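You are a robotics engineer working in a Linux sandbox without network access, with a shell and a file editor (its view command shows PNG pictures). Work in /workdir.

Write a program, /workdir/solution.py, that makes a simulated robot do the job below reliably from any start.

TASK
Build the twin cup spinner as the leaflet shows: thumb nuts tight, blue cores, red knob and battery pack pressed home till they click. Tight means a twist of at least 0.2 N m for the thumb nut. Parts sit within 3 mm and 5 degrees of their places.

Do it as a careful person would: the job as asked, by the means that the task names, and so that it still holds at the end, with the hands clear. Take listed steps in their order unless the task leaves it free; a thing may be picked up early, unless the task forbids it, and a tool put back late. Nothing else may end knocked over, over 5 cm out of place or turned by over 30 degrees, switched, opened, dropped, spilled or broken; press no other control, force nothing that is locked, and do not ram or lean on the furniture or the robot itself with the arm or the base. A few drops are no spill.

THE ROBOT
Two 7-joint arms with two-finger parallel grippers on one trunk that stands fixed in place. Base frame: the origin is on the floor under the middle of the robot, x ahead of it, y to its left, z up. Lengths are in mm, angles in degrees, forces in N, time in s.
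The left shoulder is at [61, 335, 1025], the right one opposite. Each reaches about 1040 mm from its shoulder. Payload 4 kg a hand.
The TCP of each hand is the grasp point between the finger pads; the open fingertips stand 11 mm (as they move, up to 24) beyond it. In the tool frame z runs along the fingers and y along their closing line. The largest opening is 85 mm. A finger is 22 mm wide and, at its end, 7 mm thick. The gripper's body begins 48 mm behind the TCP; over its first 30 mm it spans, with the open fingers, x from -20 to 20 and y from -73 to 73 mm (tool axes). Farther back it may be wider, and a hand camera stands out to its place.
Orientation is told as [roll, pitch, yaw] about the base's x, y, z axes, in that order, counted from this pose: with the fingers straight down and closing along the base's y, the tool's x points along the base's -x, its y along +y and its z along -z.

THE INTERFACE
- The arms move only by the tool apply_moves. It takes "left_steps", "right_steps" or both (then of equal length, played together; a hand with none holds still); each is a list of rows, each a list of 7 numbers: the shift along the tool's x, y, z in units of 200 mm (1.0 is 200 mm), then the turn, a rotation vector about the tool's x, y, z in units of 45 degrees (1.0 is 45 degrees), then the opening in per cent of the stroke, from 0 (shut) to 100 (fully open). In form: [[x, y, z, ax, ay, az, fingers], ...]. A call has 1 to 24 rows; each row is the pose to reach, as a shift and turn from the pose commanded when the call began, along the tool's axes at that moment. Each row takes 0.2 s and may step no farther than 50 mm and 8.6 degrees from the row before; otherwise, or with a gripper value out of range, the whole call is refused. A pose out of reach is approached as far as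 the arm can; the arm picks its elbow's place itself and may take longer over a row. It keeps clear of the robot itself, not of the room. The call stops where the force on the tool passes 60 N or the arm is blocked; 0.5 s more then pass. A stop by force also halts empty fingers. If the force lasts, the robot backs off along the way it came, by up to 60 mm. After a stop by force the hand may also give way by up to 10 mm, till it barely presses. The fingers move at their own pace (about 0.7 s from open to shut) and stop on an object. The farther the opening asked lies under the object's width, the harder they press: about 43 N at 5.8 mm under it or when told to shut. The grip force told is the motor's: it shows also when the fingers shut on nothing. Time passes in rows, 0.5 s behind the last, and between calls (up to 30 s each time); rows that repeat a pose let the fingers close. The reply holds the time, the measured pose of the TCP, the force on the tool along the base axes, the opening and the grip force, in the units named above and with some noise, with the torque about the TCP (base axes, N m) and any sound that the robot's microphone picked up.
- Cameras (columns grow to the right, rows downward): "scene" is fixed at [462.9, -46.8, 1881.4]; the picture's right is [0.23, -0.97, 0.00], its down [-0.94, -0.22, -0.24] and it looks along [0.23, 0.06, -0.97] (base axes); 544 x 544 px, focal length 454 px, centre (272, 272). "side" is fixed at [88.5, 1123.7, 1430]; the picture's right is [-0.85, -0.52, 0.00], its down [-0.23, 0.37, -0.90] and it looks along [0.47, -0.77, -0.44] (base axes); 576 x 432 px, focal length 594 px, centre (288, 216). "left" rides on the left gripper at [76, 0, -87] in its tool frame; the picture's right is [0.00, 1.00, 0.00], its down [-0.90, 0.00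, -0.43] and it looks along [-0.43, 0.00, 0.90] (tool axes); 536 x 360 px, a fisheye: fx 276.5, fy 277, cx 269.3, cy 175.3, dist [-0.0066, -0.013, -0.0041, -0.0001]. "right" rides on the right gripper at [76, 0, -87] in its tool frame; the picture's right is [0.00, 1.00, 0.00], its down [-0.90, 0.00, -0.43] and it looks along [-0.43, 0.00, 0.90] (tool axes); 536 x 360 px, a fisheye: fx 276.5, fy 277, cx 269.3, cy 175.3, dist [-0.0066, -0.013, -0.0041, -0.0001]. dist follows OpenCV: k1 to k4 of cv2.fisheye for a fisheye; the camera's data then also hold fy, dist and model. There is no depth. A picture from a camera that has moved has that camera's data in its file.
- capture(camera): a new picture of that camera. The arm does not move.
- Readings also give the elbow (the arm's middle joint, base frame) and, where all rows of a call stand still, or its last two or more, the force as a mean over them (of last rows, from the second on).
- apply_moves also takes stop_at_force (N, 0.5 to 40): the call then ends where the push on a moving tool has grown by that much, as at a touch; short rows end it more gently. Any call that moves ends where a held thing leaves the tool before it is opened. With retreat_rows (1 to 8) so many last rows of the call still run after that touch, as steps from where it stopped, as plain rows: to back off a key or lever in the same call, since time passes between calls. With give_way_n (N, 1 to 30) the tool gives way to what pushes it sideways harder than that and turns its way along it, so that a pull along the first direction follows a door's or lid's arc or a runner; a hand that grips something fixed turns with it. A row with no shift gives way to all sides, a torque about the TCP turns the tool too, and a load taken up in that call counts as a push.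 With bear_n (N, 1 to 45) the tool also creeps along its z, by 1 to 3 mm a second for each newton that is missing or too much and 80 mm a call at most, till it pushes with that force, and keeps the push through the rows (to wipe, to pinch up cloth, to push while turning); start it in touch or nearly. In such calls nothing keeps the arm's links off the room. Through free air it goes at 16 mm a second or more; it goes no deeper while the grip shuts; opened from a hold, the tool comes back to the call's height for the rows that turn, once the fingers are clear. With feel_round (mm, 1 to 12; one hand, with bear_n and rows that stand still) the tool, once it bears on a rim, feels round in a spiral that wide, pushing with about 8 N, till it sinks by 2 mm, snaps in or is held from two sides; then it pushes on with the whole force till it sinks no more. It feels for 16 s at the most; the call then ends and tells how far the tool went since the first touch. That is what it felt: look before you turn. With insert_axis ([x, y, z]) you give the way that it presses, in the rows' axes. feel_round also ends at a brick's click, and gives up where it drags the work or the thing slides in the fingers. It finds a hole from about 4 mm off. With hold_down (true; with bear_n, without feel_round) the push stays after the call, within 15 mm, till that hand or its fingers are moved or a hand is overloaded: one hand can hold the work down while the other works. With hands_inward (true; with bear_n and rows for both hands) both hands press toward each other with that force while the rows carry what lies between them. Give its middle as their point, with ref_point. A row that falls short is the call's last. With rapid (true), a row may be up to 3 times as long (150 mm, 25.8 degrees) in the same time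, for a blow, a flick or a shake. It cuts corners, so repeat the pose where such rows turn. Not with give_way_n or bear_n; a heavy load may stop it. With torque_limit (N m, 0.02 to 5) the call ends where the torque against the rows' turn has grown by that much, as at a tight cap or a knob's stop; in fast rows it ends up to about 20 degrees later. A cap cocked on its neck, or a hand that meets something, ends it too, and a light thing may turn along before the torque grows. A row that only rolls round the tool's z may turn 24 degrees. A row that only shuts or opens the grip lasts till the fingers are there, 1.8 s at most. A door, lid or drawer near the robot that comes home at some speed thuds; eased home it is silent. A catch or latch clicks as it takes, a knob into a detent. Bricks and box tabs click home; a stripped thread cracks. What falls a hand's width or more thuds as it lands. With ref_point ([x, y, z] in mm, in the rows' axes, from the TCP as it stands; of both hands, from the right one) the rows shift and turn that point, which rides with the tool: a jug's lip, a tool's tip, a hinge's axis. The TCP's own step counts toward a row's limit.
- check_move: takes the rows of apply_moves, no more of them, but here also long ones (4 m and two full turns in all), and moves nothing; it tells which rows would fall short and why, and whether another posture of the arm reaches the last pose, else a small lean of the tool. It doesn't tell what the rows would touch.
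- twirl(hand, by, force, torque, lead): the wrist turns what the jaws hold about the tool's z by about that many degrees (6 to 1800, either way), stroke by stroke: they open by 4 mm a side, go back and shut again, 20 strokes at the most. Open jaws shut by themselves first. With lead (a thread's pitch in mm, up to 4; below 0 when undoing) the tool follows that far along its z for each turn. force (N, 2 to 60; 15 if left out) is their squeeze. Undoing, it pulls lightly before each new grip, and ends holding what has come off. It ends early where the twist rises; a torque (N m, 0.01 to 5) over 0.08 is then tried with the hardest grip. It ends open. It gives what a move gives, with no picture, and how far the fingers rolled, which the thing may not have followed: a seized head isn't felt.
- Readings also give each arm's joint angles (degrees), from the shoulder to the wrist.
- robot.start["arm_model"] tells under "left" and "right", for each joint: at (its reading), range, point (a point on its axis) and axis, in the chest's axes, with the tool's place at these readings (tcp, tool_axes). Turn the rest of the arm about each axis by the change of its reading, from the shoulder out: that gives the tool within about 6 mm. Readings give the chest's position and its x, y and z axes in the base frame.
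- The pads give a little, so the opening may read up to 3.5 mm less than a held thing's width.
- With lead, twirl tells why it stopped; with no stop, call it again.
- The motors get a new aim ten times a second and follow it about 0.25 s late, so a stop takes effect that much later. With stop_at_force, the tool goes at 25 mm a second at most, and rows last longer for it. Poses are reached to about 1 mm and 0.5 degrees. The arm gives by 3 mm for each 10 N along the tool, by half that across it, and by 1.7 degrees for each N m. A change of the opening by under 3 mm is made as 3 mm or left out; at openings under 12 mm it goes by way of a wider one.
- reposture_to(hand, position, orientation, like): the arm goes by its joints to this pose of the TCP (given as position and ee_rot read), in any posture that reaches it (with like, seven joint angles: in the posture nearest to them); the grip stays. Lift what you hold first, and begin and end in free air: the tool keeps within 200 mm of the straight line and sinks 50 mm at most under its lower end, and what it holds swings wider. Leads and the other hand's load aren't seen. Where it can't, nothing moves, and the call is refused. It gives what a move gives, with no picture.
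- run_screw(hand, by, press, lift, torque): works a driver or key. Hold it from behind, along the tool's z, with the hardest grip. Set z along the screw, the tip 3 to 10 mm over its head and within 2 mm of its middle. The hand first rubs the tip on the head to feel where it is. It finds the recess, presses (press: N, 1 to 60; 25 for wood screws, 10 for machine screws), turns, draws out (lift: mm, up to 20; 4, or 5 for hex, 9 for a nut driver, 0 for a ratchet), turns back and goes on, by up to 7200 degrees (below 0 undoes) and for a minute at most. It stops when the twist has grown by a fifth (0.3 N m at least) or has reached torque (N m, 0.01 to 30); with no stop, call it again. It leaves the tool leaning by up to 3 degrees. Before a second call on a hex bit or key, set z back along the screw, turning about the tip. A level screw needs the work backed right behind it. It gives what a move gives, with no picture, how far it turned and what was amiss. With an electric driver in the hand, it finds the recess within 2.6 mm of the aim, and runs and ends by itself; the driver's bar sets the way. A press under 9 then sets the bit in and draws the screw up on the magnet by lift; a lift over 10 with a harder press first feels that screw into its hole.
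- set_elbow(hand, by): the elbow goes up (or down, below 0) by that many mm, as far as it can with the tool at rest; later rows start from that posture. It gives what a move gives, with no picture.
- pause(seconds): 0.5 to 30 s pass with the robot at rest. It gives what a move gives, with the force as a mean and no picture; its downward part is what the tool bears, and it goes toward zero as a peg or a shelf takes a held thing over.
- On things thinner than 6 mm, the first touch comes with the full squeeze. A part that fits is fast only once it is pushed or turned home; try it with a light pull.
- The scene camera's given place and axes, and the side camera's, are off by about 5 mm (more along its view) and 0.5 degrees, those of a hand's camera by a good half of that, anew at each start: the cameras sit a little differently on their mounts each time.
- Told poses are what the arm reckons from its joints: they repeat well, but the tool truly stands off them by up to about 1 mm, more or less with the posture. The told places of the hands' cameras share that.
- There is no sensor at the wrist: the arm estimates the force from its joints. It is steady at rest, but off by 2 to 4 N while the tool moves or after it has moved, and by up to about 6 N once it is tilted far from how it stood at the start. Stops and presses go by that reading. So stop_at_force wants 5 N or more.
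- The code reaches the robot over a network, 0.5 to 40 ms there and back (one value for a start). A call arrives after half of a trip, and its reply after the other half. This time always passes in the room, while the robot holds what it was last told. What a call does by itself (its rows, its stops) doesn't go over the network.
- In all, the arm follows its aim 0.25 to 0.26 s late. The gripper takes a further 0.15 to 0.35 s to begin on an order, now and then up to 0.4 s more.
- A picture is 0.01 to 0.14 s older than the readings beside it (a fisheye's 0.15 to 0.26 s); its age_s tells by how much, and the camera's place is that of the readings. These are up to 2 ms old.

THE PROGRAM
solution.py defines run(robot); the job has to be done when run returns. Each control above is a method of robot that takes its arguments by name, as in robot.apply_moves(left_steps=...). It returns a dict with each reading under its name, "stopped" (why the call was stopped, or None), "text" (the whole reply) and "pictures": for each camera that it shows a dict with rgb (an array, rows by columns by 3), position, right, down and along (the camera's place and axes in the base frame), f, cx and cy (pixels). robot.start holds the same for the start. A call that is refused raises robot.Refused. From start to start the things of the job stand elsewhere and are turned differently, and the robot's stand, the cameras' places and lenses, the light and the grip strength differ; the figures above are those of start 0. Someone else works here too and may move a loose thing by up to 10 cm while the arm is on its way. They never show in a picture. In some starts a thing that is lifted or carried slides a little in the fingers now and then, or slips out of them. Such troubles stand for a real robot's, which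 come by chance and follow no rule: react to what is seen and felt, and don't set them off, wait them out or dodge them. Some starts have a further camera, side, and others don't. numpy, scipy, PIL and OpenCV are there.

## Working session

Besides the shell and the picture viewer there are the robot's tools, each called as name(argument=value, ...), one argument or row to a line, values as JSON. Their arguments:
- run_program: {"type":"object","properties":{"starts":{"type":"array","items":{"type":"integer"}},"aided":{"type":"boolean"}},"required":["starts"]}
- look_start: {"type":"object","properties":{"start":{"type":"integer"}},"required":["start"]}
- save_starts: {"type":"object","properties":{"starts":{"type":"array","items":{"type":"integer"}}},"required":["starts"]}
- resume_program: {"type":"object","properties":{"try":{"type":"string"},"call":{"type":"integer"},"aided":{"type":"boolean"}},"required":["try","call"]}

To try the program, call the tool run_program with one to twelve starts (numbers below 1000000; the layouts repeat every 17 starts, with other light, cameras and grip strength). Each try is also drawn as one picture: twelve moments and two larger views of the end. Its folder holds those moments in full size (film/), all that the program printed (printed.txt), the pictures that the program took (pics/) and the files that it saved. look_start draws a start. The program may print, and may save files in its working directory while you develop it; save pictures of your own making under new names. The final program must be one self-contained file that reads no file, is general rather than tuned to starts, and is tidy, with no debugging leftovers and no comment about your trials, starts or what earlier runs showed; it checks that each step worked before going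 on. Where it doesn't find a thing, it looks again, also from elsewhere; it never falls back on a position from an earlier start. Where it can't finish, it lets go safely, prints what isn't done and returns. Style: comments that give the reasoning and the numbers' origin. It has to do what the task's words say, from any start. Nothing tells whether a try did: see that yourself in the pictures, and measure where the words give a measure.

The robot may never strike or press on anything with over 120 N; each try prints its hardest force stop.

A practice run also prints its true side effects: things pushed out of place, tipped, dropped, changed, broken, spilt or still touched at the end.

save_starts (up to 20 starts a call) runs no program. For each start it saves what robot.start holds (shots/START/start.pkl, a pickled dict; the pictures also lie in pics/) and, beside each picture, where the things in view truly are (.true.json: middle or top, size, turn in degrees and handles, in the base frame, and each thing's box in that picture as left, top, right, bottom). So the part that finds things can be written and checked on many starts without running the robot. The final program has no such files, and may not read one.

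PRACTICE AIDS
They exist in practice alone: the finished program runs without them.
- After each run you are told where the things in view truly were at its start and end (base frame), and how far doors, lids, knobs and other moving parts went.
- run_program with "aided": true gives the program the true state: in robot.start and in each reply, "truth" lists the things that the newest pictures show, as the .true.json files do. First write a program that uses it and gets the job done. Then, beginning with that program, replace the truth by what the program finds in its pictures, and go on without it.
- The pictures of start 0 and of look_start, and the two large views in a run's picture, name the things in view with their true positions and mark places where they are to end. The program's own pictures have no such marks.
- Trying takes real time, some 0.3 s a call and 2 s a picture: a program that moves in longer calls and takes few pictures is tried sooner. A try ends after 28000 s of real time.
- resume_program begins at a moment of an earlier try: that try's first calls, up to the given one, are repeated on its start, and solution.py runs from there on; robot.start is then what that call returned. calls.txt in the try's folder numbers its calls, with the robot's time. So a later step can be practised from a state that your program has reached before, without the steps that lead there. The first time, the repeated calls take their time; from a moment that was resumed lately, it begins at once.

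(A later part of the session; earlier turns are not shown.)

```bash
cd /workdir && ls -la . src dev && wc -l src/*.py
```

```text
.:
total 228
drwxr-xr-x 11 agent agent  4096 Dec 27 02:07 .
drwxr-xr-x 22 root  root   4096 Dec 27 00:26 ..
-rw-r--r--  1 agent agent   174 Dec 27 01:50 all.sh
-rw-r--r--  1 agent agent   474 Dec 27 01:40 build.py
-rw-r--r--  1 agent agent   767 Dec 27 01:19 c1.py
-rw-r--r--  1 agent agent   513 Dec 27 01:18 c2.py
-rw-r--r--  1 agent agent   254 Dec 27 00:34 crop.py
drwxr-xr-x  2 agent agent  4096 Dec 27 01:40 dev
-rw-r--r--  1 agent agent  5248 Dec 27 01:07 dims.py
-rw-r--r--  1 agent agent   233 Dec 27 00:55 dump.py
drwxr-xr-x  2 agent agent  4096 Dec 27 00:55 e6
drwxr-xr-x  2 agent agent  4096 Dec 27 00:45 ex
-rw-r--r--  1 agent agent  1567 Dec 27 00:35 geo.py
-rw-r--r--  1 agent agent  1403 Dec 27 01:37 k1.py
-rw-r--r--  1 agent agent   456 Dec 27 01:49 k2.py
-rw-r--r--  1 agent agent   611 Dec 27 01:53 k3.py
-rw-r--r--  1 agent agent   606 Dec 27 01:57 k4.py
-rw-r--r--  1 agent agent   689 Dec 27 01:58 k5.py
-rw-r--r--  1 agent agent  1774 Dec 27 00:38 lib0.py
-rw-r--r--  1 agent agent  2092 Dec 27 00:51 lib1.py
-rw-r--r--  1 agent agent  1256 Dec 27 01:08 m1.pkl
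-rw-r--r--  1 agent agent  1796 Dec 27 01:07 m1.py
-rw-r--r--  1 agent agent   791 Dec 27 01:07 m2.py
-rw-r--r--  1 agent agent  2754 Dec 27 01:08 m3.py
-rw-r--r--  1 agent agent  1560 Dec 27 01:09 m4.py
-rw-r--r--  1 agent agent  1687 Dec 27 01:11 m5.py
-rw-r--r--  1 agent agent  1480 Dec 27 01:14 off.py
drwxr-xr-x  2 agent agent  4096 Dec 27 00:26 pics
-rw-r--r--  1 agent agent   648 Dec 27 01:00 rect.py
drwxr-xr-x 33 agent agent  4096 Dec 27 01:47 runs
-rw-r--r--  1 agent agent   690 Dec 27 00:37 sheet.py
drwxr-xr-x 19 agent agent  4096 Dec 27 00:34 shots
-rw-r--r--  1 agent agent 55265 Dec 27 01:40 solution.py
drwxr-xr-x  2 agent agent  4096 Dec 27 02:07 src
drwxr-xr-x  3 agent agent  4096 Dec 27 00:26 start0
-rw-r--r--  1 agent agent  1789 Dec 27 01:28 t1.py
-rw-r--r--  1 agent agent   542 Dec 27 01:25 t2.py
-rw-r--r--  1 agent agent  1642 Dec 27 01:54 t3.py
-rw-r--r--  1 agent agent  1041 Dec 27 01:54 t4.py
-rw-r--r--  1 agent agent   922 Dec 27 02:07 t5.py
-rw-r--r--  1 agent agent   316 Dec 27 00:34 truth.py
drwxr-xr-x  2 agent agent  4096 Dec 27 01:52 v

dev:
total 20
drwxr-xr-x  2 agent agent 4096 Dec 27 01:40 .
drwxr-xr-x 11 agent agent 4096 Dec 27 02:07 ..
-rw-r--r--  1 agent agent 5245 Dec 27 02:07 harness.py
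-rw-r--r--  1 agent agent  679 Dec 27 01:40 survey.py

src:
total 104
drwxr-xr-x  2 agent agent  4096 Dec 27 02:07 .
drwxr-xr-x 11 agent agent  4096 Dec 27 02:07 ..
-rw-r--r--  1 agent agent  9199 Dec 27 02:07 a_geometry.py
-rw-r--r--  1 agent agent  7090 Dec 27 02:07 b_shapes.py
-rw-r--r--  1 agent agent 13987 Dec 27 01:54 c_vision.py
-rw-r--r--  1 agent agent 20841 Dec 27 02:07 d_finding.py
-rw-r--r--  1 agent agent  6165 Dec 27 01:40 e_arms.py
-rw-r--r--  1 agent agent  6736 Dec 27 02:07 f_grips.py
-rw-r--r--  1 agent agent 10731 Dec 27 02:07 g_bench.py
-rw-r--r--  1 agent agent  5685 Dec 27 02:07 h_base.py
  225 src/a_geometry.py
  136 src/b_shapes.py
  259 src/c_vision.py
  381 src/d_finding.py
  131 src/e_arms.py
  132 src/f_grips.py
  214 src/g_bench.py
  100 src/h_base.py
 1578 total
```

```bash
cd /workdir && cat src/a_geometry.py src/b_shapes.py
```

```text
import functools
import itertools

import cv2
import numpy as np
from scipy.spatial.transform import Rotation

X, Y, Z = np.eye(3)


# ---------------------------------------------------------------- geometry
# Millimetres and degrees throughout; a pose is a 4 x 4 matrix.

def turn(vector):
    return Rotation.from_rotvec(np.asarray(vector, float), degrees=True).as_matrix()


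def turn_vector(matrix):
    return Rotation.from_matrix(matrix[:3, :3]).as_rotvec(degrees=True)


def pose(place=(0, 0, 0), axes=None, yaw=0.0):
    out = np.eye(4)
    out[:3, :3] = turn(Z * yaw) if axes is None else axes
    out[:3, 3] = place
    return out


def inverse(frame):
    return pose(-frame[:3, :3].T @ frame[:3, 3], frame[:3, :3].T)


def carry(frame, points):
    return np.asarray(points, float) @ frame[:3, :3].T + frame[:3, 3]


def shifted(frame, by):
    return pose(frame[:3, 3] + by, frame[:3, :3])


def unit(vectors):
    vectors = np.asarray(vectors, float)
    return vectors / np.maximum(np.linalg.norm(vectors, axis=-1, keepdims=True), 1e-9)


def length(vector):
    return float(np.linalg.norm(vector))


def bearing(vector):
    return float(np.degrees(np.arctan2(vector[1], vector[0])))


def angle_between(a, b):
    return float(np.degrees(np.arccos(np.clip(unit(a) @ unit(b), -1, 1))))


def wrapped(angle):
    return (angle + 180.0) % 360.0 - 180.0


def spread(low, high, step):
    return np.linspace(low, high, int(np.ceil((high - low) / step - 1e-6)) + 1)


class Shape:
    """A rigid thing in its own axes: boxes and rods that fill it, and the edges that a picture shows.

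    An edge sample is a point, its tangent, a radius and an outward direction. With a radius the
    sample lies on the axis of a round surface, whose outline depends on the viewpoint.
    """

    def __init__(self, step=3.0):
        self.step = step
        self.boxes, self.rods = [], []
        self.edges = np.zeros((0, 10))

    def _add(self, points, tangents, radius=0.0, outward=(0, 0, 0)):
        rows = np.zeros((len(points), 10))
        rows[:, :3], rows[:, 3:6], rows[:, 6], rows[:, 7:] = points, tangents, radius, outward
        self.edges = np.vstack([self.edges, rows])

    def line(self, start, end, radius=0.0, outward=(0, 0, 0)):
        start, end = np.array(start, float), np.array(end, float)
        count = max(1, int(length(end - start) / self.step + 0.37))
        share = (np.arange(count)[:, None] + 0.5) / count
        self._add(start + (end - start) * share, unit(end - start), radius, outward)

    def ring(self, axis, centre, radius):
        count = max(12, int(2 * np.pi * radius / self.step))
        angle = np.arange(count)[:, None] * 2 * np.pi / count
        a, b = np.eye(3)[(axis + 1) % 3], np.eye(3)[(axis + 2) % 3]
        self._add(np.add(centre, radius * (np.cos(angle) * a + np.sin(angle) * b)),
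                  np.cos(angle) * b - np.sin(angle) * a)

    def prism(self, corners, depth):
        """The edges of a flat outline drawn out along the vector depth."""
        corners = np.array(corners, float)
        for a, b in zip(corners, np.roll(corners, 1, axis=0)):
            self.line(a, b)
            self.line(a + depth, b + depth)
            self.line(a, a + depth)

    def box(self, low, high, edges=True, rounding=0.0):
        low, high = np.minimum(low, high), np.maximum(low, high)
        centre, half = (low + high) / 2, (high - low) / 2
        self.boxes.append((centre, half, rounding))
        for axis, a, b in itertools.product(range(3), (-1, 1), (-1, 1)) if edges else ():
            corner = np.roll([0, a, b], axis)
            middle = centre + corner * (half - rounding)
            along = np.eye(3)[axis] * (half[axis] - rounding)
            self.line(middle - along, middle + along, rounding, unit(corner))

    def rod(self, axis, start, span, radius, edges=True, rims=(0, 1)):
        start = np.array(start, float)
        along = np.eye(3)[axis] * span
        self.rods.append((axis, start + along / 2, radius, abs(span) / 2))
        if edges:
            self.line(start, start + along, radius)
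            for end in rims:
                self.ring(axis, start + along * end, radius)

    def fence(self, centre, inner, wall, height, edges=True):
        """Four walls that stand on centre round an opening with the half sides inner."""
        centre = np.array(centre, float)
        outer = np.add(inner, wall)
        for side in (-1, 1):
            self.box(centre + [side * inner[0], -outer[1], 0], centre + [side * outer[0], outer[1], height], False)
            self.box(centre + [-outer[0], side * inner[1], 0], centre + [outer[0], side * outer[1], height], False)
        for a, b in (inner, outer) if edges else ():
            self.prism(centre + [[a, b, 0], [-a, b, 0], [-a, -b, 0], [a, -b, 0]], Z * height)

    def corners(self):
        """The outermost points of all the solids."""
        signs = np.array(list(itertools.product((-1, 1), repeat=3)))
        out = [c + h * signs for c, h, _ in self.boxes]
        angle = np.arange(16) * np.pi / 8
        for axis, c, r, h in self.rods:
            rim = [np.stack([np.full(16, end), r * np.cos(angle), r * np.sin(angle)], 1) for end in (-h, h)]
            out.append(c + np.roll(np.vstack(rim), axis, axis=1))
        return np.vstack(out)

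    def skin(self):
        """Points all over the surface, closer together on small solids."""
        points = []
        for c, h, _ in self.boxes:
            step = np.clip(np.sort(h)[1] / 2, 4, 14)
            grid = np.stack(np.meshgrid(*[spread(-e, e, step) for e in h]), -1).reshape(-1, 3)
            points.append(c + grid[(np.abs(grid) > h - 1e-6).any(axis=1)])
        for axis, c, r, h in self.rods:
            step = np.clip(r / 2, 4, 14)
            along, angle = np.meshgrid(spread(-h, h, step), spread(0, 2 * np.pi, min(step / r, 0.8)))
            grid = np.stack([along, r * np.cos(angle), r * np.sin(angle)], -1).reshape(-1, 3)
            points.append(c + np.roll(np.vstack([grid, [[h, 0, 0], [-h, 0, 0]]]), axis, axis=1))
        return np.vstack(points)

    def distance(self, points):
        """Signed distance of each point from the shape."""
        best = np.full(len(points), np.inf)
        beyond = [np.abs(points - c) - h for c, h, _ in self.boxes]
        for axis, c, r, h in self.rods:
            q = np.roll(points - c, -axis, axis=1)
            beyond.append(np.stack([np.abs(q[:, 0]) - h, np.hypot(q[:, 1], q[:, 2]) - r], 1))
        for q in beyond:
            outside = np.maximum(q, 0)
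            best = np.minimum(best, np.sqrt((outside * outside).sum(1)) + np.minimum(q.max(1), 0))
        return best

    def hides(self, eye, points, grow):
        """Which points the shape, grown by that much, covers from the eye (one for all, or one for each)."""
        ray = np.ascontiguousarray((points - eye).T, np.float32)
        ray[np.abs(ray) < 1e-6] = 1e-6
        eye = np.ascontiguousarray(np.atleast_2d(eye).T, np.float32)
        hidden = np.zeros(len(points), bool)
        for c, h, rounding in self.boxes:
            middle = (np.float32(c[:, None]) - eye) / ray
            half = np.float32(np.maximum(h + grow - 0.3 * rounding, 0.1)[:, None]) / np.abs(ray)
            hidden |= np.maximum((middle - half).max(0), 0) < np.minimum((middle + half).min(0), 1)
        for axis, c, r, h in self.rods:
            o, i, j = np.float32(c[:, None]) - eye, (axis + 1) % 3, (axis + 2) % 3
            level, depth = o[axis] / ray[axis], float(h + grow) / np.abs(ray[axis])
            square = ray[i] ** 2 + ray[j] ** 2
            middle = (ray[i] * o[i] + ray[j] * o[j]) / square
            miss = (ray[i] * o[j] - ray[j] * o[i]) ** 2 / square
            half = np.sqrt(np.maximum(float(r + grow) ** 2 - miss, 0) / square)
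            hidden |= (np.maximum(np.maximum(level - depth, middle - half), 0)
                       < np.minimum(np.minimum(level + depth, middle + half), 1))
        return hidden


class Body:
    """A shape at a pose in the robot's base frame."""

    def __init__(self, kind, shape, frame):
        self.kind, self.shape, self.frame = kind, shape, np.array(frame, float)
        self.views = []  # the pictures in which it was found
        self.low, self.high = shape.corners.min(0), shape.corners.max(0)
        self.middle, self.radius = (self.low + self.high) / 2, length(self.high - self.low) / 2

    @property
    def place(self):
        return self.frame[:3, 3]

    @property
    def centre(self):
        return carry(self.frame, self.middle)

    @property
    def corners(self):
        return carry(self.frame, self.shape.corners)

    @property
    def skin(self):
        return carry(self.frame, self.shape.skin)

    def at(self, frame):
        return Body(self.kind, self.shape, frame)

    def gap(self, points, most=30.0):
        """The least distance to the points, told exactly up to most."""
        local = carry(inverse(self.frame), points)
        local = local[((local > self.low - most) & (local < self.high + most)).all(1)]
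        return min(most, self.shape.distance(local).min()) if len(local) else most


# ---------------------------------------------------------------- the parts
# Sizes are as measured in hand-camera pictures. Every part has the axes that the base has once the part is
# fitted: x runs from the pans to the motor, z up, and the base's origin is the middle of the plate's top.

TABLE_TOP, TRAY_THICKNESS, PLATE_THICKNESS = 740.0, 8.0, 16.3
BLOCK_X, STUD_Y, STUD_TOP = (-35.0, 45.0), 76.0, 84.3
ARBOR_X, ARBOR_Y, ARBOR_Z, ARBOR_HALF = -22.8, 45.0, 51.9, 111.5
PAN_X, MOTOR_X, BATTERY_XY, GUARD_X = -103.9, 116.0, (126.0, -66.9), 75.4
BLOCK_TOP, BAR_TOP, MOTOR_TOP, SOCKET_TOP = 60.3, 68.2, 73.8, 11.0


def mirrored(half, x):
    """A profile in the plane at x, made of one half (y, z) and its mirror image."""
    return [(x, y, z) for y, z in half] + [(x, -y, z) for y, z in half[::-1]]


def make_shapes():
    s = {kind: Shape(step) for kind, step in dict(
        plate=6, base=4, pan=3, block=4, arbor=3, bar=4, nut=1.7, gear=2.2, core=2.5, battery=2, motor=2.2,
        knob=1.7, guard=4, tray=8).items()}
    s["plate"].box([-158.9, -98.9, -PLATE_THICKNESS], [158.9, 98.9, 0], False)
    corners = np.array([[1, 1, 0], [-1, 1, 0], [-1, -1, 0], [1, -1, 0]]) * [158.9, 98.9, 0]
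    for a, b in zip(corners, np.roll(corners, 1, axis=0)):
        s["plate"].line(a, b)
    s["base"].fence([MOTOR_X, 0, 0], (21.65, 21.65), 3.85, SOCKET_TOP)
    s["base"].fence([*BATTERY_XY, 0], (16.6, 24.6), 3.0, SOCKET_TOP)
    s["pan"].box([-50, -28, 0], [50, 28, 2], False)
    s["pan"].fence([0, 0, 0], (48, 26), 2, 18, False)
    s["block"].box([-6.9, -87.8, 0], [6.9, 87.8, 43.8], False)
    s["block"].box([-6.9, -36.35, 0], [6.9, 36.35, BLOCK_TOP], False)
    s["block"].prism(mirrored([(87.8, 0), (87.8, BLOCK_TOP), (53.65, BLOCK_TOP), (53.65, 43.8), (36.35, 43.8),
                               (36.35, BLOCK_TOP)], -6.9), X * 13.8)
    s["bar"].box([-6.95, -87.85, 0], [6.95, 87.85, 7.7])
    s["guard"].box([-12.9, -95.8, 86.2], [12.9, 95.8, 89.4], False)
    s["guard"].box([-6.7, -19.6, 89.4], [6.7, 19.6, 105])
    s["guard"].prism(mirrored([(80, 86.2), (80, 0), (95.8, 0), (95.8, 89.4)], -12.9), X * 25.8)
    for side in (-1, 1):
        for x in BLOCK_X:
            s["base"].rod(2, [x, side * STUD_Y, 0], STUD_TOP - 1.7, 2.85, rims=(1,))
        s["base"].rod(2, [GUARD_X, side * 88, 0], 16, 2.85, rims=(1,))
        s["base"].fence([PAN_X, side * ARBOR_Y, 0], (50.45, 28.55), 3.5, 2.8)
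        for z, inset in ((0, 0.6), (17.8, 0.1)):
            s["pan"].line([-42, side * (28 - inset), z], [42, side * (28 - inset), z])
            s["pan"].line([side * (50 - inset), -20, z], [side * (50 - inset), 20, z])
        s["block"].box([-6.9, side * 53.65, 0], [6.9, side * 87.8, BLOCK_TOP], False)
        s["block"].ring(2, [0, side * STUD_Y, BLOCK_TOP], 3.5)
        s["bar"].ring(2, [0, side * STUD_Y, 7.7], 3.4)
        s["guard"].box([-12.9, side * 80, 0], [12.9, side * 95.8, 89.4], False)
    s["arbor"].rod(0, [-110.2, 0, 0], 220.4, 7.9)
    for x, thickness in ((-1.4, 3.8), (57, 3.8), (83, 2)):
        s["arbor"].rod(0, [x - thickness / 2, 0, 0], thickness, 11.75)
    s["nut"].rod(2, [0, 0, 0], 4, 6.5, rims=(0,))
    s["nut"].rod(2, [0, 0, 4], 9.9, 12.8)
    s["gear"].rod(0, [0, 0, 0], 9.9, 31.4)
    s["gear"].rod(0, [9.9, 0, 0], 14.1, 12.95)
    for end in (0, 1):
        s["nut"].ring(2, [0, 0, 13.9 * end], 3.0)
        s["gear"].ring(0, [24 * end, 0, 0], 8.05)
    s["core"].rod(0, [-54.3, 0, 0], 52.2, 27.95)
    for x, radius in ((0, 26), (-59.9, 23.4)):
        s["core"].rod(0, [x, 0, 0], 6 if x else -3, radius, False)
        s["core"].ring(0, [x, 0, 0], radius)
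    s["core"].ring(0, [0, 0, 0], 9.7)
    s["battery"].box([-15.9, -23.8, 0], [15.9, 23.8, 39.6], rounding=1.5)
    for x in (-15.9, 15.9):
        s["battery"].line([x, -20, 30.8], [x, 20, 30.8])
    s["motor"].box([-20.8, -20.8, 0], [20.8, 20.8, MOTOR_TOP], rounding=2.6)
    s["motor"].rod(2, [0, 0, MOTOR_TOP], 11.4, 2.85, rims=(1,))
    s["motor"].rod(0, [-43.4, 0, ARBOR_Z], 22.6, 2.85, rims=())
    s["motor"].rod(0, [-53.2, 0, ARBOR_Z], 9.8, 16.4)
    s["knob"].rod(2, [0, 0, 0], 8, 12.7, rims=(0,))
    s["knob"].rod(2, [0, 0, 8], 7.3, 11.9, rims=(1,))
    s["tray"].box([-165, -130, -TRAY_THICKNESS], [165, 130, 0])
    return s


def blocks(*corners):
    """A shape of plain boxes, each given by two opposite corners."""
    shape = Shape()
    for low, high in corners:
        shape.box(low, high, False)
    return shape


SHAPES = make_shapes()
# The trays' cradles, in the axes of the part that each holds.
CRADLES = {
    "core": blocks(([-18, -31, -43.4], [-10, 31, -16]), ([-50, -31, -43.4], [-42, 31, -16])),
    "gear": blocks(([-4, -34, -47.6], [14, 34, -16])),
    "arbor": blocks(([26, -13, -23.3], [34, 13, -1]), ([-89, -13, -23.3], [-81, 13, -1])),
    "bar": blocks(([-19, -54, -10], [19, -46, 0]), ([-19, 46, -10], [19, 54, 0])),
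}
ROUND = {"arbor": 0, "gear": 0, "core": 0, "nut": 2, "knob": 2, "stud": 2}  # the axis that each is round about
TWOFOLD = ("pan", "block", "bar", "battery", "guard")  # the same after half a turn about z
WIDEST = 85.1


def tip_reach(opening):
    """How far the fingertips stand beyond the TCP: they swing on 57.5 mm links, and stand at 11 mm when open."""
    return np.sqrt(57.5 ** 2 - (opening / 2 - 5.7) ** 2) - 33.0


@functools.lru_cache(maxsize=None)
def hand_shape(opening, whole=False):
    """The gripper in the tool's axes at an opening in whole mm; whole adds the cameras and the wrist."""
    s, tip, half = Shape(), tip_reach(opening), opening / 2 + 0.15
    for side in (-1, 1):
        s.box([-11, side * half, tip - 38], [11, side * (half + 6.8), tip - (0 if whole else 3)], False)
        if not whole:
            s.box([-8.5, side * half, tip - 4], [8.5, side * (half + 6.8), tip], False)
        s.box([-8, side * (half + 6), tip - 38], [8, side * (half + 14), tip - 11], False)
        s.box([-19.5, side * (half + 1), tip - 62], [19.5, side * (half + 15), tip - 38], False)
        s.box([-14, side * half, tip - 62], [14, side * (half + 32), tip - 43], False)
        s.box([-19.5, side * min(half, 12), -80], [19.5, side * min(half + 50, 73), tip - 55], False)
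    s.box([-30, -38, -150], [30, 38, -62], False)
    if whole:
        s.box([30, -17, -128], [102, 17, -78], False)
        s.box([30, -48, -165], [82, 48, -130], False)
        s.box([-57, -24, -114], [-30, 24, -68], False)
        s.rod(2, [0, 0, -355], 270, 47, False)
    return s


def pad_edges(opening):
    """The edges of the finger pads that the hand's own camera sees."""
    s, tip, half = Shape(0.8), tip_reach(opening), opening / 2 + 0.15
    s.box([0, 0, -61], [1, 1, -60], False)
    for side in (-1, 1):
        s.line([-11, side * half, tip - 6], [-11, side * half, tip - 33])
        s.line([-6, side * half, tip], [6, side * half, tip])
        s.line([8.4, side * (half + 1.5), tip], [8.4, side * (half + 6), tip])
        s.line([11, side * (half + 6.5), tip - 4], [11, side * (half + 6.5), tip - 10])
        s.line([11, side * (half + 1.5), tip - 37.5], [11, side * (half + 6), tip - 37.5])
    return s
```

```bash
cd /workdir && cat src/c_vision.py
```

```text
# ---------------------------------------------------------------- pictures and edge fitting

# Colour classes by the logarithms of red over green and blue over green, and by brightness. Each camera's cast is
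# taken out first, so that the table top reads TABLE_TINT. The limits run midway between the parts' measured hues.
TABLE_TINT = np.array([0.09, -0.16])
COLOURS = {
    "blue": lambda r, b, light: (r < -0.15) & (b > 0.22),
    "teal": lambda r, b, light: (r < -0.22) & (b < 0.12),
    "purple": lambda r, b, light: (b > 0.24) & (r > -0.12) & (b > r + 0.02),
    "pink": lambda r, b, light: (r > 0.16) & (b > 0.3 * r - 0.1) & (b < 0.8 * r) & (b > 0),
    "red": lambda r, b, light: (r > 0.42) & (b < 0.08 * r) & (b > -0.55 * r),
    "orange": lambda r, b, light: (r > 0.42) & (b < -0.7 * r) & (b > -1.9 * r) & (light > 70),
    "gold": lambda r, b, light: (r > -0.07) & (b < -0.22 - 1.65 * r) & (light > 30) | (light > 215) & (b < -4 * r - 0.1),
    "black": lambda r, b, light: (light < 88) & (np.abs(r) < 0.17) & (np.abs(b) < 0.17),
    "white": lambda r, b, light: (light > 105) & (np.abs(r) < 0.12) & (np.abs(b - r * 0.3) < 0.105) | (light > 246),
    "grey": lambda r, b, light: (np.abs(r) < 0.12) & (np.abs(b - r * 0.3) < 0.105),
    "wood": lambda r, b, light: (r > 0.17) & (r < 0.45) & (b < -0.22) & (b > -0.22 - 1.65 * r),
    "table": lambda r, b, light: (light > 70) & (np.abs(r - 0.08) < 0.08) & (np.abs(b + 0.17) < 0.07),
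}


class View:
    """One picture, its camera's pose and lens, and the hand that blocks part of it."""

    def __init__(self, picture, mount=np.eye(4), hand=None, cast=(0.0, 0.0)):
        axes = Rotation.from_matrix(np.array([picture["right"], picture["down"], picture["along"]]).T)
        self.told = pose(picture["position"], axes.as_matrix())
        self.frame = self.told @ mount
        self.hand, self.cast = hand, cast
        self.focal = np.array([picture["f"], picture.get("fy", picture["f"])])
        self.middle = np.array([picture["cx"], picture["cy"]]) - 0.5
        self.bend = picture["dist"] if picture.get("model") == "fisheye" else None
        self.rgb = cv2.GaussianBlur(np.asarray(picture["rgb"], np.float32), (0, 0), 0.5)
        self.size = np.array(self.rgb.shape[1::-1])
        red, green, blue = np.moveaxis(self.rgb, 2, 0)
        # Shadows change brightness and hardly hue, so hue counts for more in an edge's strength.
        self.channels = np.stack([(red + green + blue) / 3, red - green, (red + green) / 2 - blue], -1)

    @property
    def place(self):
        return self.frame[:3, 3]

    def hues(self):
        smooth = cv2.GaussianBlur(self.rgb, (0, 0), 0.7) + 6
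        return np.log(smooth[..., ::2] / smooth[..., 1:2])

    def coloured(self, *names):
        red, blue = np.moveaxis(self.hues() - self.cast, 2, 0)
        return np.any([COLOURS[name](red, blue, self.channels[..., 0]) for name in names], axis=0)

    def table_hues(self):
        """The hues at an even grid over the table. Its top lies midway between the white plate and the wood."""
        grid = np.stack(np.meshgrid(spread(520, 940, 8), spread(-540, 540, 8), [TABLE_TOP]), -1).reshape(-1, 3)
        pixels = self.project(grid)
        column, row = np.rint(pixels[self.inside(pixels) & (unit(grid - self.place)[:, 2] < -0.5)]).astype(int).T
        hues = self.hues()[row, column][self.channels[row, column, 0] > 90]
        return hues[np.abs(hues - np.median(hues, axis=0)).max(1) < 0.3] if len(hues) else hues

    def _bent(self, angle):
        return 1 + sum(k * angle ** (2 * n + 2) for n, k in enumerate(self.bend))

    def project(self, points):
        local = (np.asarray(points, float) - self.place) @ self.frame[:3, :3]
        if self.bend is None:
            scale = 1 / np.maximum(local[..., 2], 1.0)
        else:
            radius = np.maximum(np.hypot(local[..., 0], local[..., 1]), 1e-9)
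            angle = np.minimum(np.arctan2(radius, local[..., 2]), 1.5)
            scale = angle * self._bent(angle) / radius
        return self.middle + self.focal * local[..., :2] * scale[..., None]

    def rays(self, pixels):
        flat = (np.asarray(pixels, float) - self.middle) / self.focal
        if self.bend is not None:
            angle = radius = np.maximum(np.linalg.norm(flat, axis=-1, keepdims=True), 1e-9)
            for _ in range(6):
                angle = radius / self._bent(angle)
            flat = flat * np.tan(np.minimum(angle, 1.5)) / radius
        return unit(np.concatenate([flat, np.ones_like(flat[..., :1])], -1)) @ self.frame[:3, :3].T

    def on_level(self, pixels, height):
        rays = self.rays(pixels)
        return self.place + rays * (height - self.place[2]) / np.minimum(rays[..., 2:], -0.05)

    def inside(self, pixels, border=5):
        good = ((pixels > border) & (pixels < self.size - border)).all(-1)
        if self.bend is not None:
            # The fisheye's picture ends in a black ring, about 1.03 focal lengths from its middle.
            good &= np.linalg.norm((pixels - self.middle) / self.focal, axis=-1) < 1.0
        return good

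    def read(self, image, pixels):
        pixels = np.asarray(pixels, np.float32)
        return cv2.remap(image, pixels[..., 0], pixels[..., 1], cv2.INTER_LINEAR, borderMode=cv2.BORDER_REPLICATE)

    def slope(self, points, normals):
        """Pixels along each normal for each mm that its point moves."""
        here = self.project(points)
        return np.stack([((self.project(points + 0.05 * e) - here) * normals).sum(1) / 0.05 for e in (X, Y, Z)], 1)

    def covered(self, points, bodies, grow=0.3):
        hidden = np.zeros(len(points), bool)
        rays = unit(points - self.place)
        for body in bodies:
            toward = body.centre - self.place
            near = np.linalg.norm(np.cross(rays, toward), axis=1) < body.radius + 2
            if near.any():
                back = inverse(body.frame)
                hidden[near] |= body.shape.hides(carry(back, self.place), carry(back, points[near]), grow)
        return hidden


class Outline:
    """The edge samples of a body that a view shows, with the strength of the picture's edges across each."""

    PITCH = 0.5

    def __init__(self, view, body, others, reach):
        self.view, self.body = view, body
        eye = carry(inverse(body.frame), view.place)
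        edges = body.shape.edges
        sharp, curved = edges[edges[:, 6] == 0], edges[edges[:, 6] > 0]
        points, tangents = [sharp[:, :3]], [sharp[:, 3:6]]
        toward = eye - curved[:, :3]
        toward -= curved[:, 3:6] * (toward * curved[:, 3:6]).sum(1, keepdims=True)
        lean = np.minimum(curved[:, 6:7] / np.maximum(np.linalg.norm(toward, axis=1, keepdims=True), 1e-6), 1)
        for side in (-1, 1):
            out = side * unit(np.cross(curved[:, 3:6], toward)) * np.sqrt(1 - lean ** 2) + unit(toward) * lean
            keep = (lean[:, 0] < 0.5) & (~curved[:, 7:].any(1) | ((out * curved[:, 7:]).sum(1) > 0.69))
            points.append((curved[:, :3] + out * curved[:, 6:7])[keep])
            tangents.append(curved[keep, 3:6])
        points, tangents = np.vstack(points), np.vstack(tangents)
        keep = ~body.shape.hides(eye, points, -0.25)
        world = carry(body.frame, points)
        pixels = view.project(world)
        along = view.project(carry(body.frame, points + tangents * 0.2)) - pixels
        keep &= view.inside(pixels) & (np.abs((unit(points - eye) * tangents).sum(1)) < 0.97)
        blockers = [b for b in others if b is not body]
        keep[keep] = ~view.covered(world[keep] + unit(view.place - world[keep]) * 2.5, blockers)
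        if view.hand is not None and body.kind != "fingers":
            keep[keep] = ~view.covered(world[keep], [view.hand], 1.0)
        keep[keep] = ~self._crowded(body.shape, eye, points[keep], tangents[keep], view.focal[0])
        self.points, self.pixels, along = points[keep], pixels[keep], unit(along[keep])
        self.normals = along[:, ::-1] * [1, -1]
        self.offsets = np.arange(-reach - 1, reach + 1.01, self.PITCH)
        self.strength = np.zeros((len(self.points), len(self.offsets)))
        if len(self.points):
            steps = np.arange(-reach - 1.5, reach + 1.51, self.PITCH)[None, :, None] * self.normals[:, None]
            profile = sum(view.read(view.channels, self.pixels[:, None] + steps + k * along[:, None])
                          for k in (-1, 0, 1)) / 3
            light = 25 + profile[..., 0].mean(1, keepdims=True)
            self.strength = np.linalg.norm(profile[:, 2:] - profile[:, :-2], axis=2) / light

    @staticmethod
    def _crowded(shape, eye, points, tangents, focal):
        """Creases within 4 pixels of the body's border: the border's stronger edge would be taken for them."""
        rays = unit(points - eye)
        across = unit(np.cross(tangents, rays)) * np.linalg.norm(points - eye, axis=1, keepdims=True) / focal
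        tests = np.vstack([points + 25 * rays + k * across for k in (-0.5, 0.5, -4, 4)])
        within = shape.hides(eye, tests, 0.0).reshape(4, -1)
        return within[:2].all(0) & ~within[2:].all(0)

    def world(self):
        return carry(self.body.frame, self.points)

    def rate(self, frame):
        """Pixels across each edge for a shift (mm) and turn (degrees) of the body in that frame's axes."""
        world = self.world()
        slope = self.view.slope(world, self.normals)
        spin = np.cross(world - frame[:3, 3], slope) * np.pi / 180
        return np.hstack([slope @ frame[:3, :3], spin @ frame[:3, :3]])

    def match(self, reach):
        """Picks each sample's nearest strong edge: its offset in pixels and a weight from 0 to 1."""
        s = self.strength
        peak = np.zeros_like(s, bool)
        peak[:, 1:-1] = (s[:, 1:-1] >= s[:, :-2]) & (s[:, 1:-1] > s[:, 2:])
        worth = peak * s / (s + 0.15) * np.exp(-0.5 * (self.offsets / (0.8 * reach)) ** 2)
        rows, best = np.arange(len(s)), np.clip(worth.argmax(1), 1, s.shape[1] - 2)
        before, top, after = s[rows, best - 1], s[rows, best], s[rows, best + 1]
        fine = np.clip(0.5 * (before - after) / np.minimum(before - 2 * top + after, -1e-9), -1, 1)
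        return self.offsets[best] + fine * self.PITCH, peak[rows, best] * top ** 2 / (top ** 2 + 0.04 ** 2)

    def hits(self):
        """For each sample, from 0 to 1, how well it lies on an edge of the picture."""
        offset, weight = self.match(1.5)
        return weight * np.exp(-0.5 * offset ** 2)


def twisted(frame, about, twist):
    """The frame after a shift and turn that are given in the axes of the frame about."""
    return about @ pose(twist[:3], turn(twist[3:])) @ inverse(about) @ frame


class Freedom:
    """Lets bodies or views move together: each in the axes of a frame, by about sigma (3 x mm, 3 x degrees)."""

    def __init__(self, sigma, things, frames):
        self.sigma = np.maximum(np.array(sigma, float), 1e-4)
        self.members = list(zip(things, [np.array(frame) for frame in frames]))
        self.total = np.zeros(6)
        self.doubt = self.sigma

    def apply(self, twist):
        self.total = self.total + twist
        for thing, frame in self.members:
            thing.frame = twisted(thing.frame, frame, twist)

    def rate(self, outline):
        out = np.zeros((len(outline.points), 6))
        for thing, frame in self.members:
            if thing is outline.body or thing is outline.view:
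                out += outline.rate(frame) * (1 if thing is outline.body else -1)
        return out


def search(pairs, freedom, spans, others):
    """Tries a grid of twists, spans wide to each side, and applies the one that meets most edges."""
    outlines = [o for o in (Outline(view, body, others, 22) for view, body in pairs) if len(o.points)]
    if not outlines:
        return
    rate = np.vstack([freedom.rate(o) for o in outlines])
    strength = np.vstack([o.strength for o in outlines])
    strength = cv2.GaussianBlur(np.float32(strength / (strength + 0.12)), (7, 1), 1.2)
    strength[:, [0, -1]] = np.median(strength)
    # The grid's steps move the outline by about 1.3 pixels each.
    speed = np.sqrt((rate ** 2).mean(0))
    steps = [np.linspace(-s, s, 2 * min(int(s * v / 0.9) + (s > 0), 14) + 1) for s, v in zip(spans, speed)]
    grid = np.stack(np.meshgrid(*steps), -1).reshape(-1, 6)
    stride = 1 + len(grid) * len(rate) // 2000000
    rate, strength = rate[::stride], strength[::stride]
    cell = np.clip(np.rint(grid @ rate.T / Outline.PITCH).astype(int) + strength.shape[1] // 2, 0,
                   strength.shape[1] - 1)
    score = strength[np.arange(len(rate)), cell].mean(1)
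    score -= 0.004 * ((grid / np.maximum(spans, 1e-6)) ** 2).sum(1)
    freedom.apply(grid[score.argmax()])


def fit(pairs, freedoms, others, reaches=(3, 2, 1.5)):
    """Moves the freedoms till the bodies' edges lie on those of the pictures (robust Gauss-Newton)."""
    prior = np.concatenate([f.sigma for f in freedoms]) ** -2.0
    for reach in reaches:
        outlines = [o for o in (Outline(view, body, others, reach) for view, body in pairs) if len(o.points)]
        if not outlines:
            return
        rate = np.vstack([np.hstack([f.rate(o) for f in freedoms]) for o in outlines])
        offset, weight = np.hstack([o.match(reach) for o in outlines])
        total, step = np.concatenate([f.total for f in freedoms]), np.zeros(len(prior))
        for scale in (0.6, 0.45, 0.3, 0.3, 0.3):
            # Neighbouring samples err together, so each counts as if it were good to a pixel only.
            share = weight / (1 + ((offset - rate @ step) / (scale * reach)) ** 2) ** 2
            normal = rate.T @ (rate * share[:, None]) + np.diag(prior)
            step = np.linalg.solve(normal, rate.T @ (share * offset) - prior * total)
        doubts = np.sqrt(np.diag(np.linalg.inv(normal)))
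        for n, freedom in enumerate(freedoms):
            freedom.apply(step[6 * n:6 * n + 6])
            freedom.doubt = doubts[6 * n:6 * n + 6]
```

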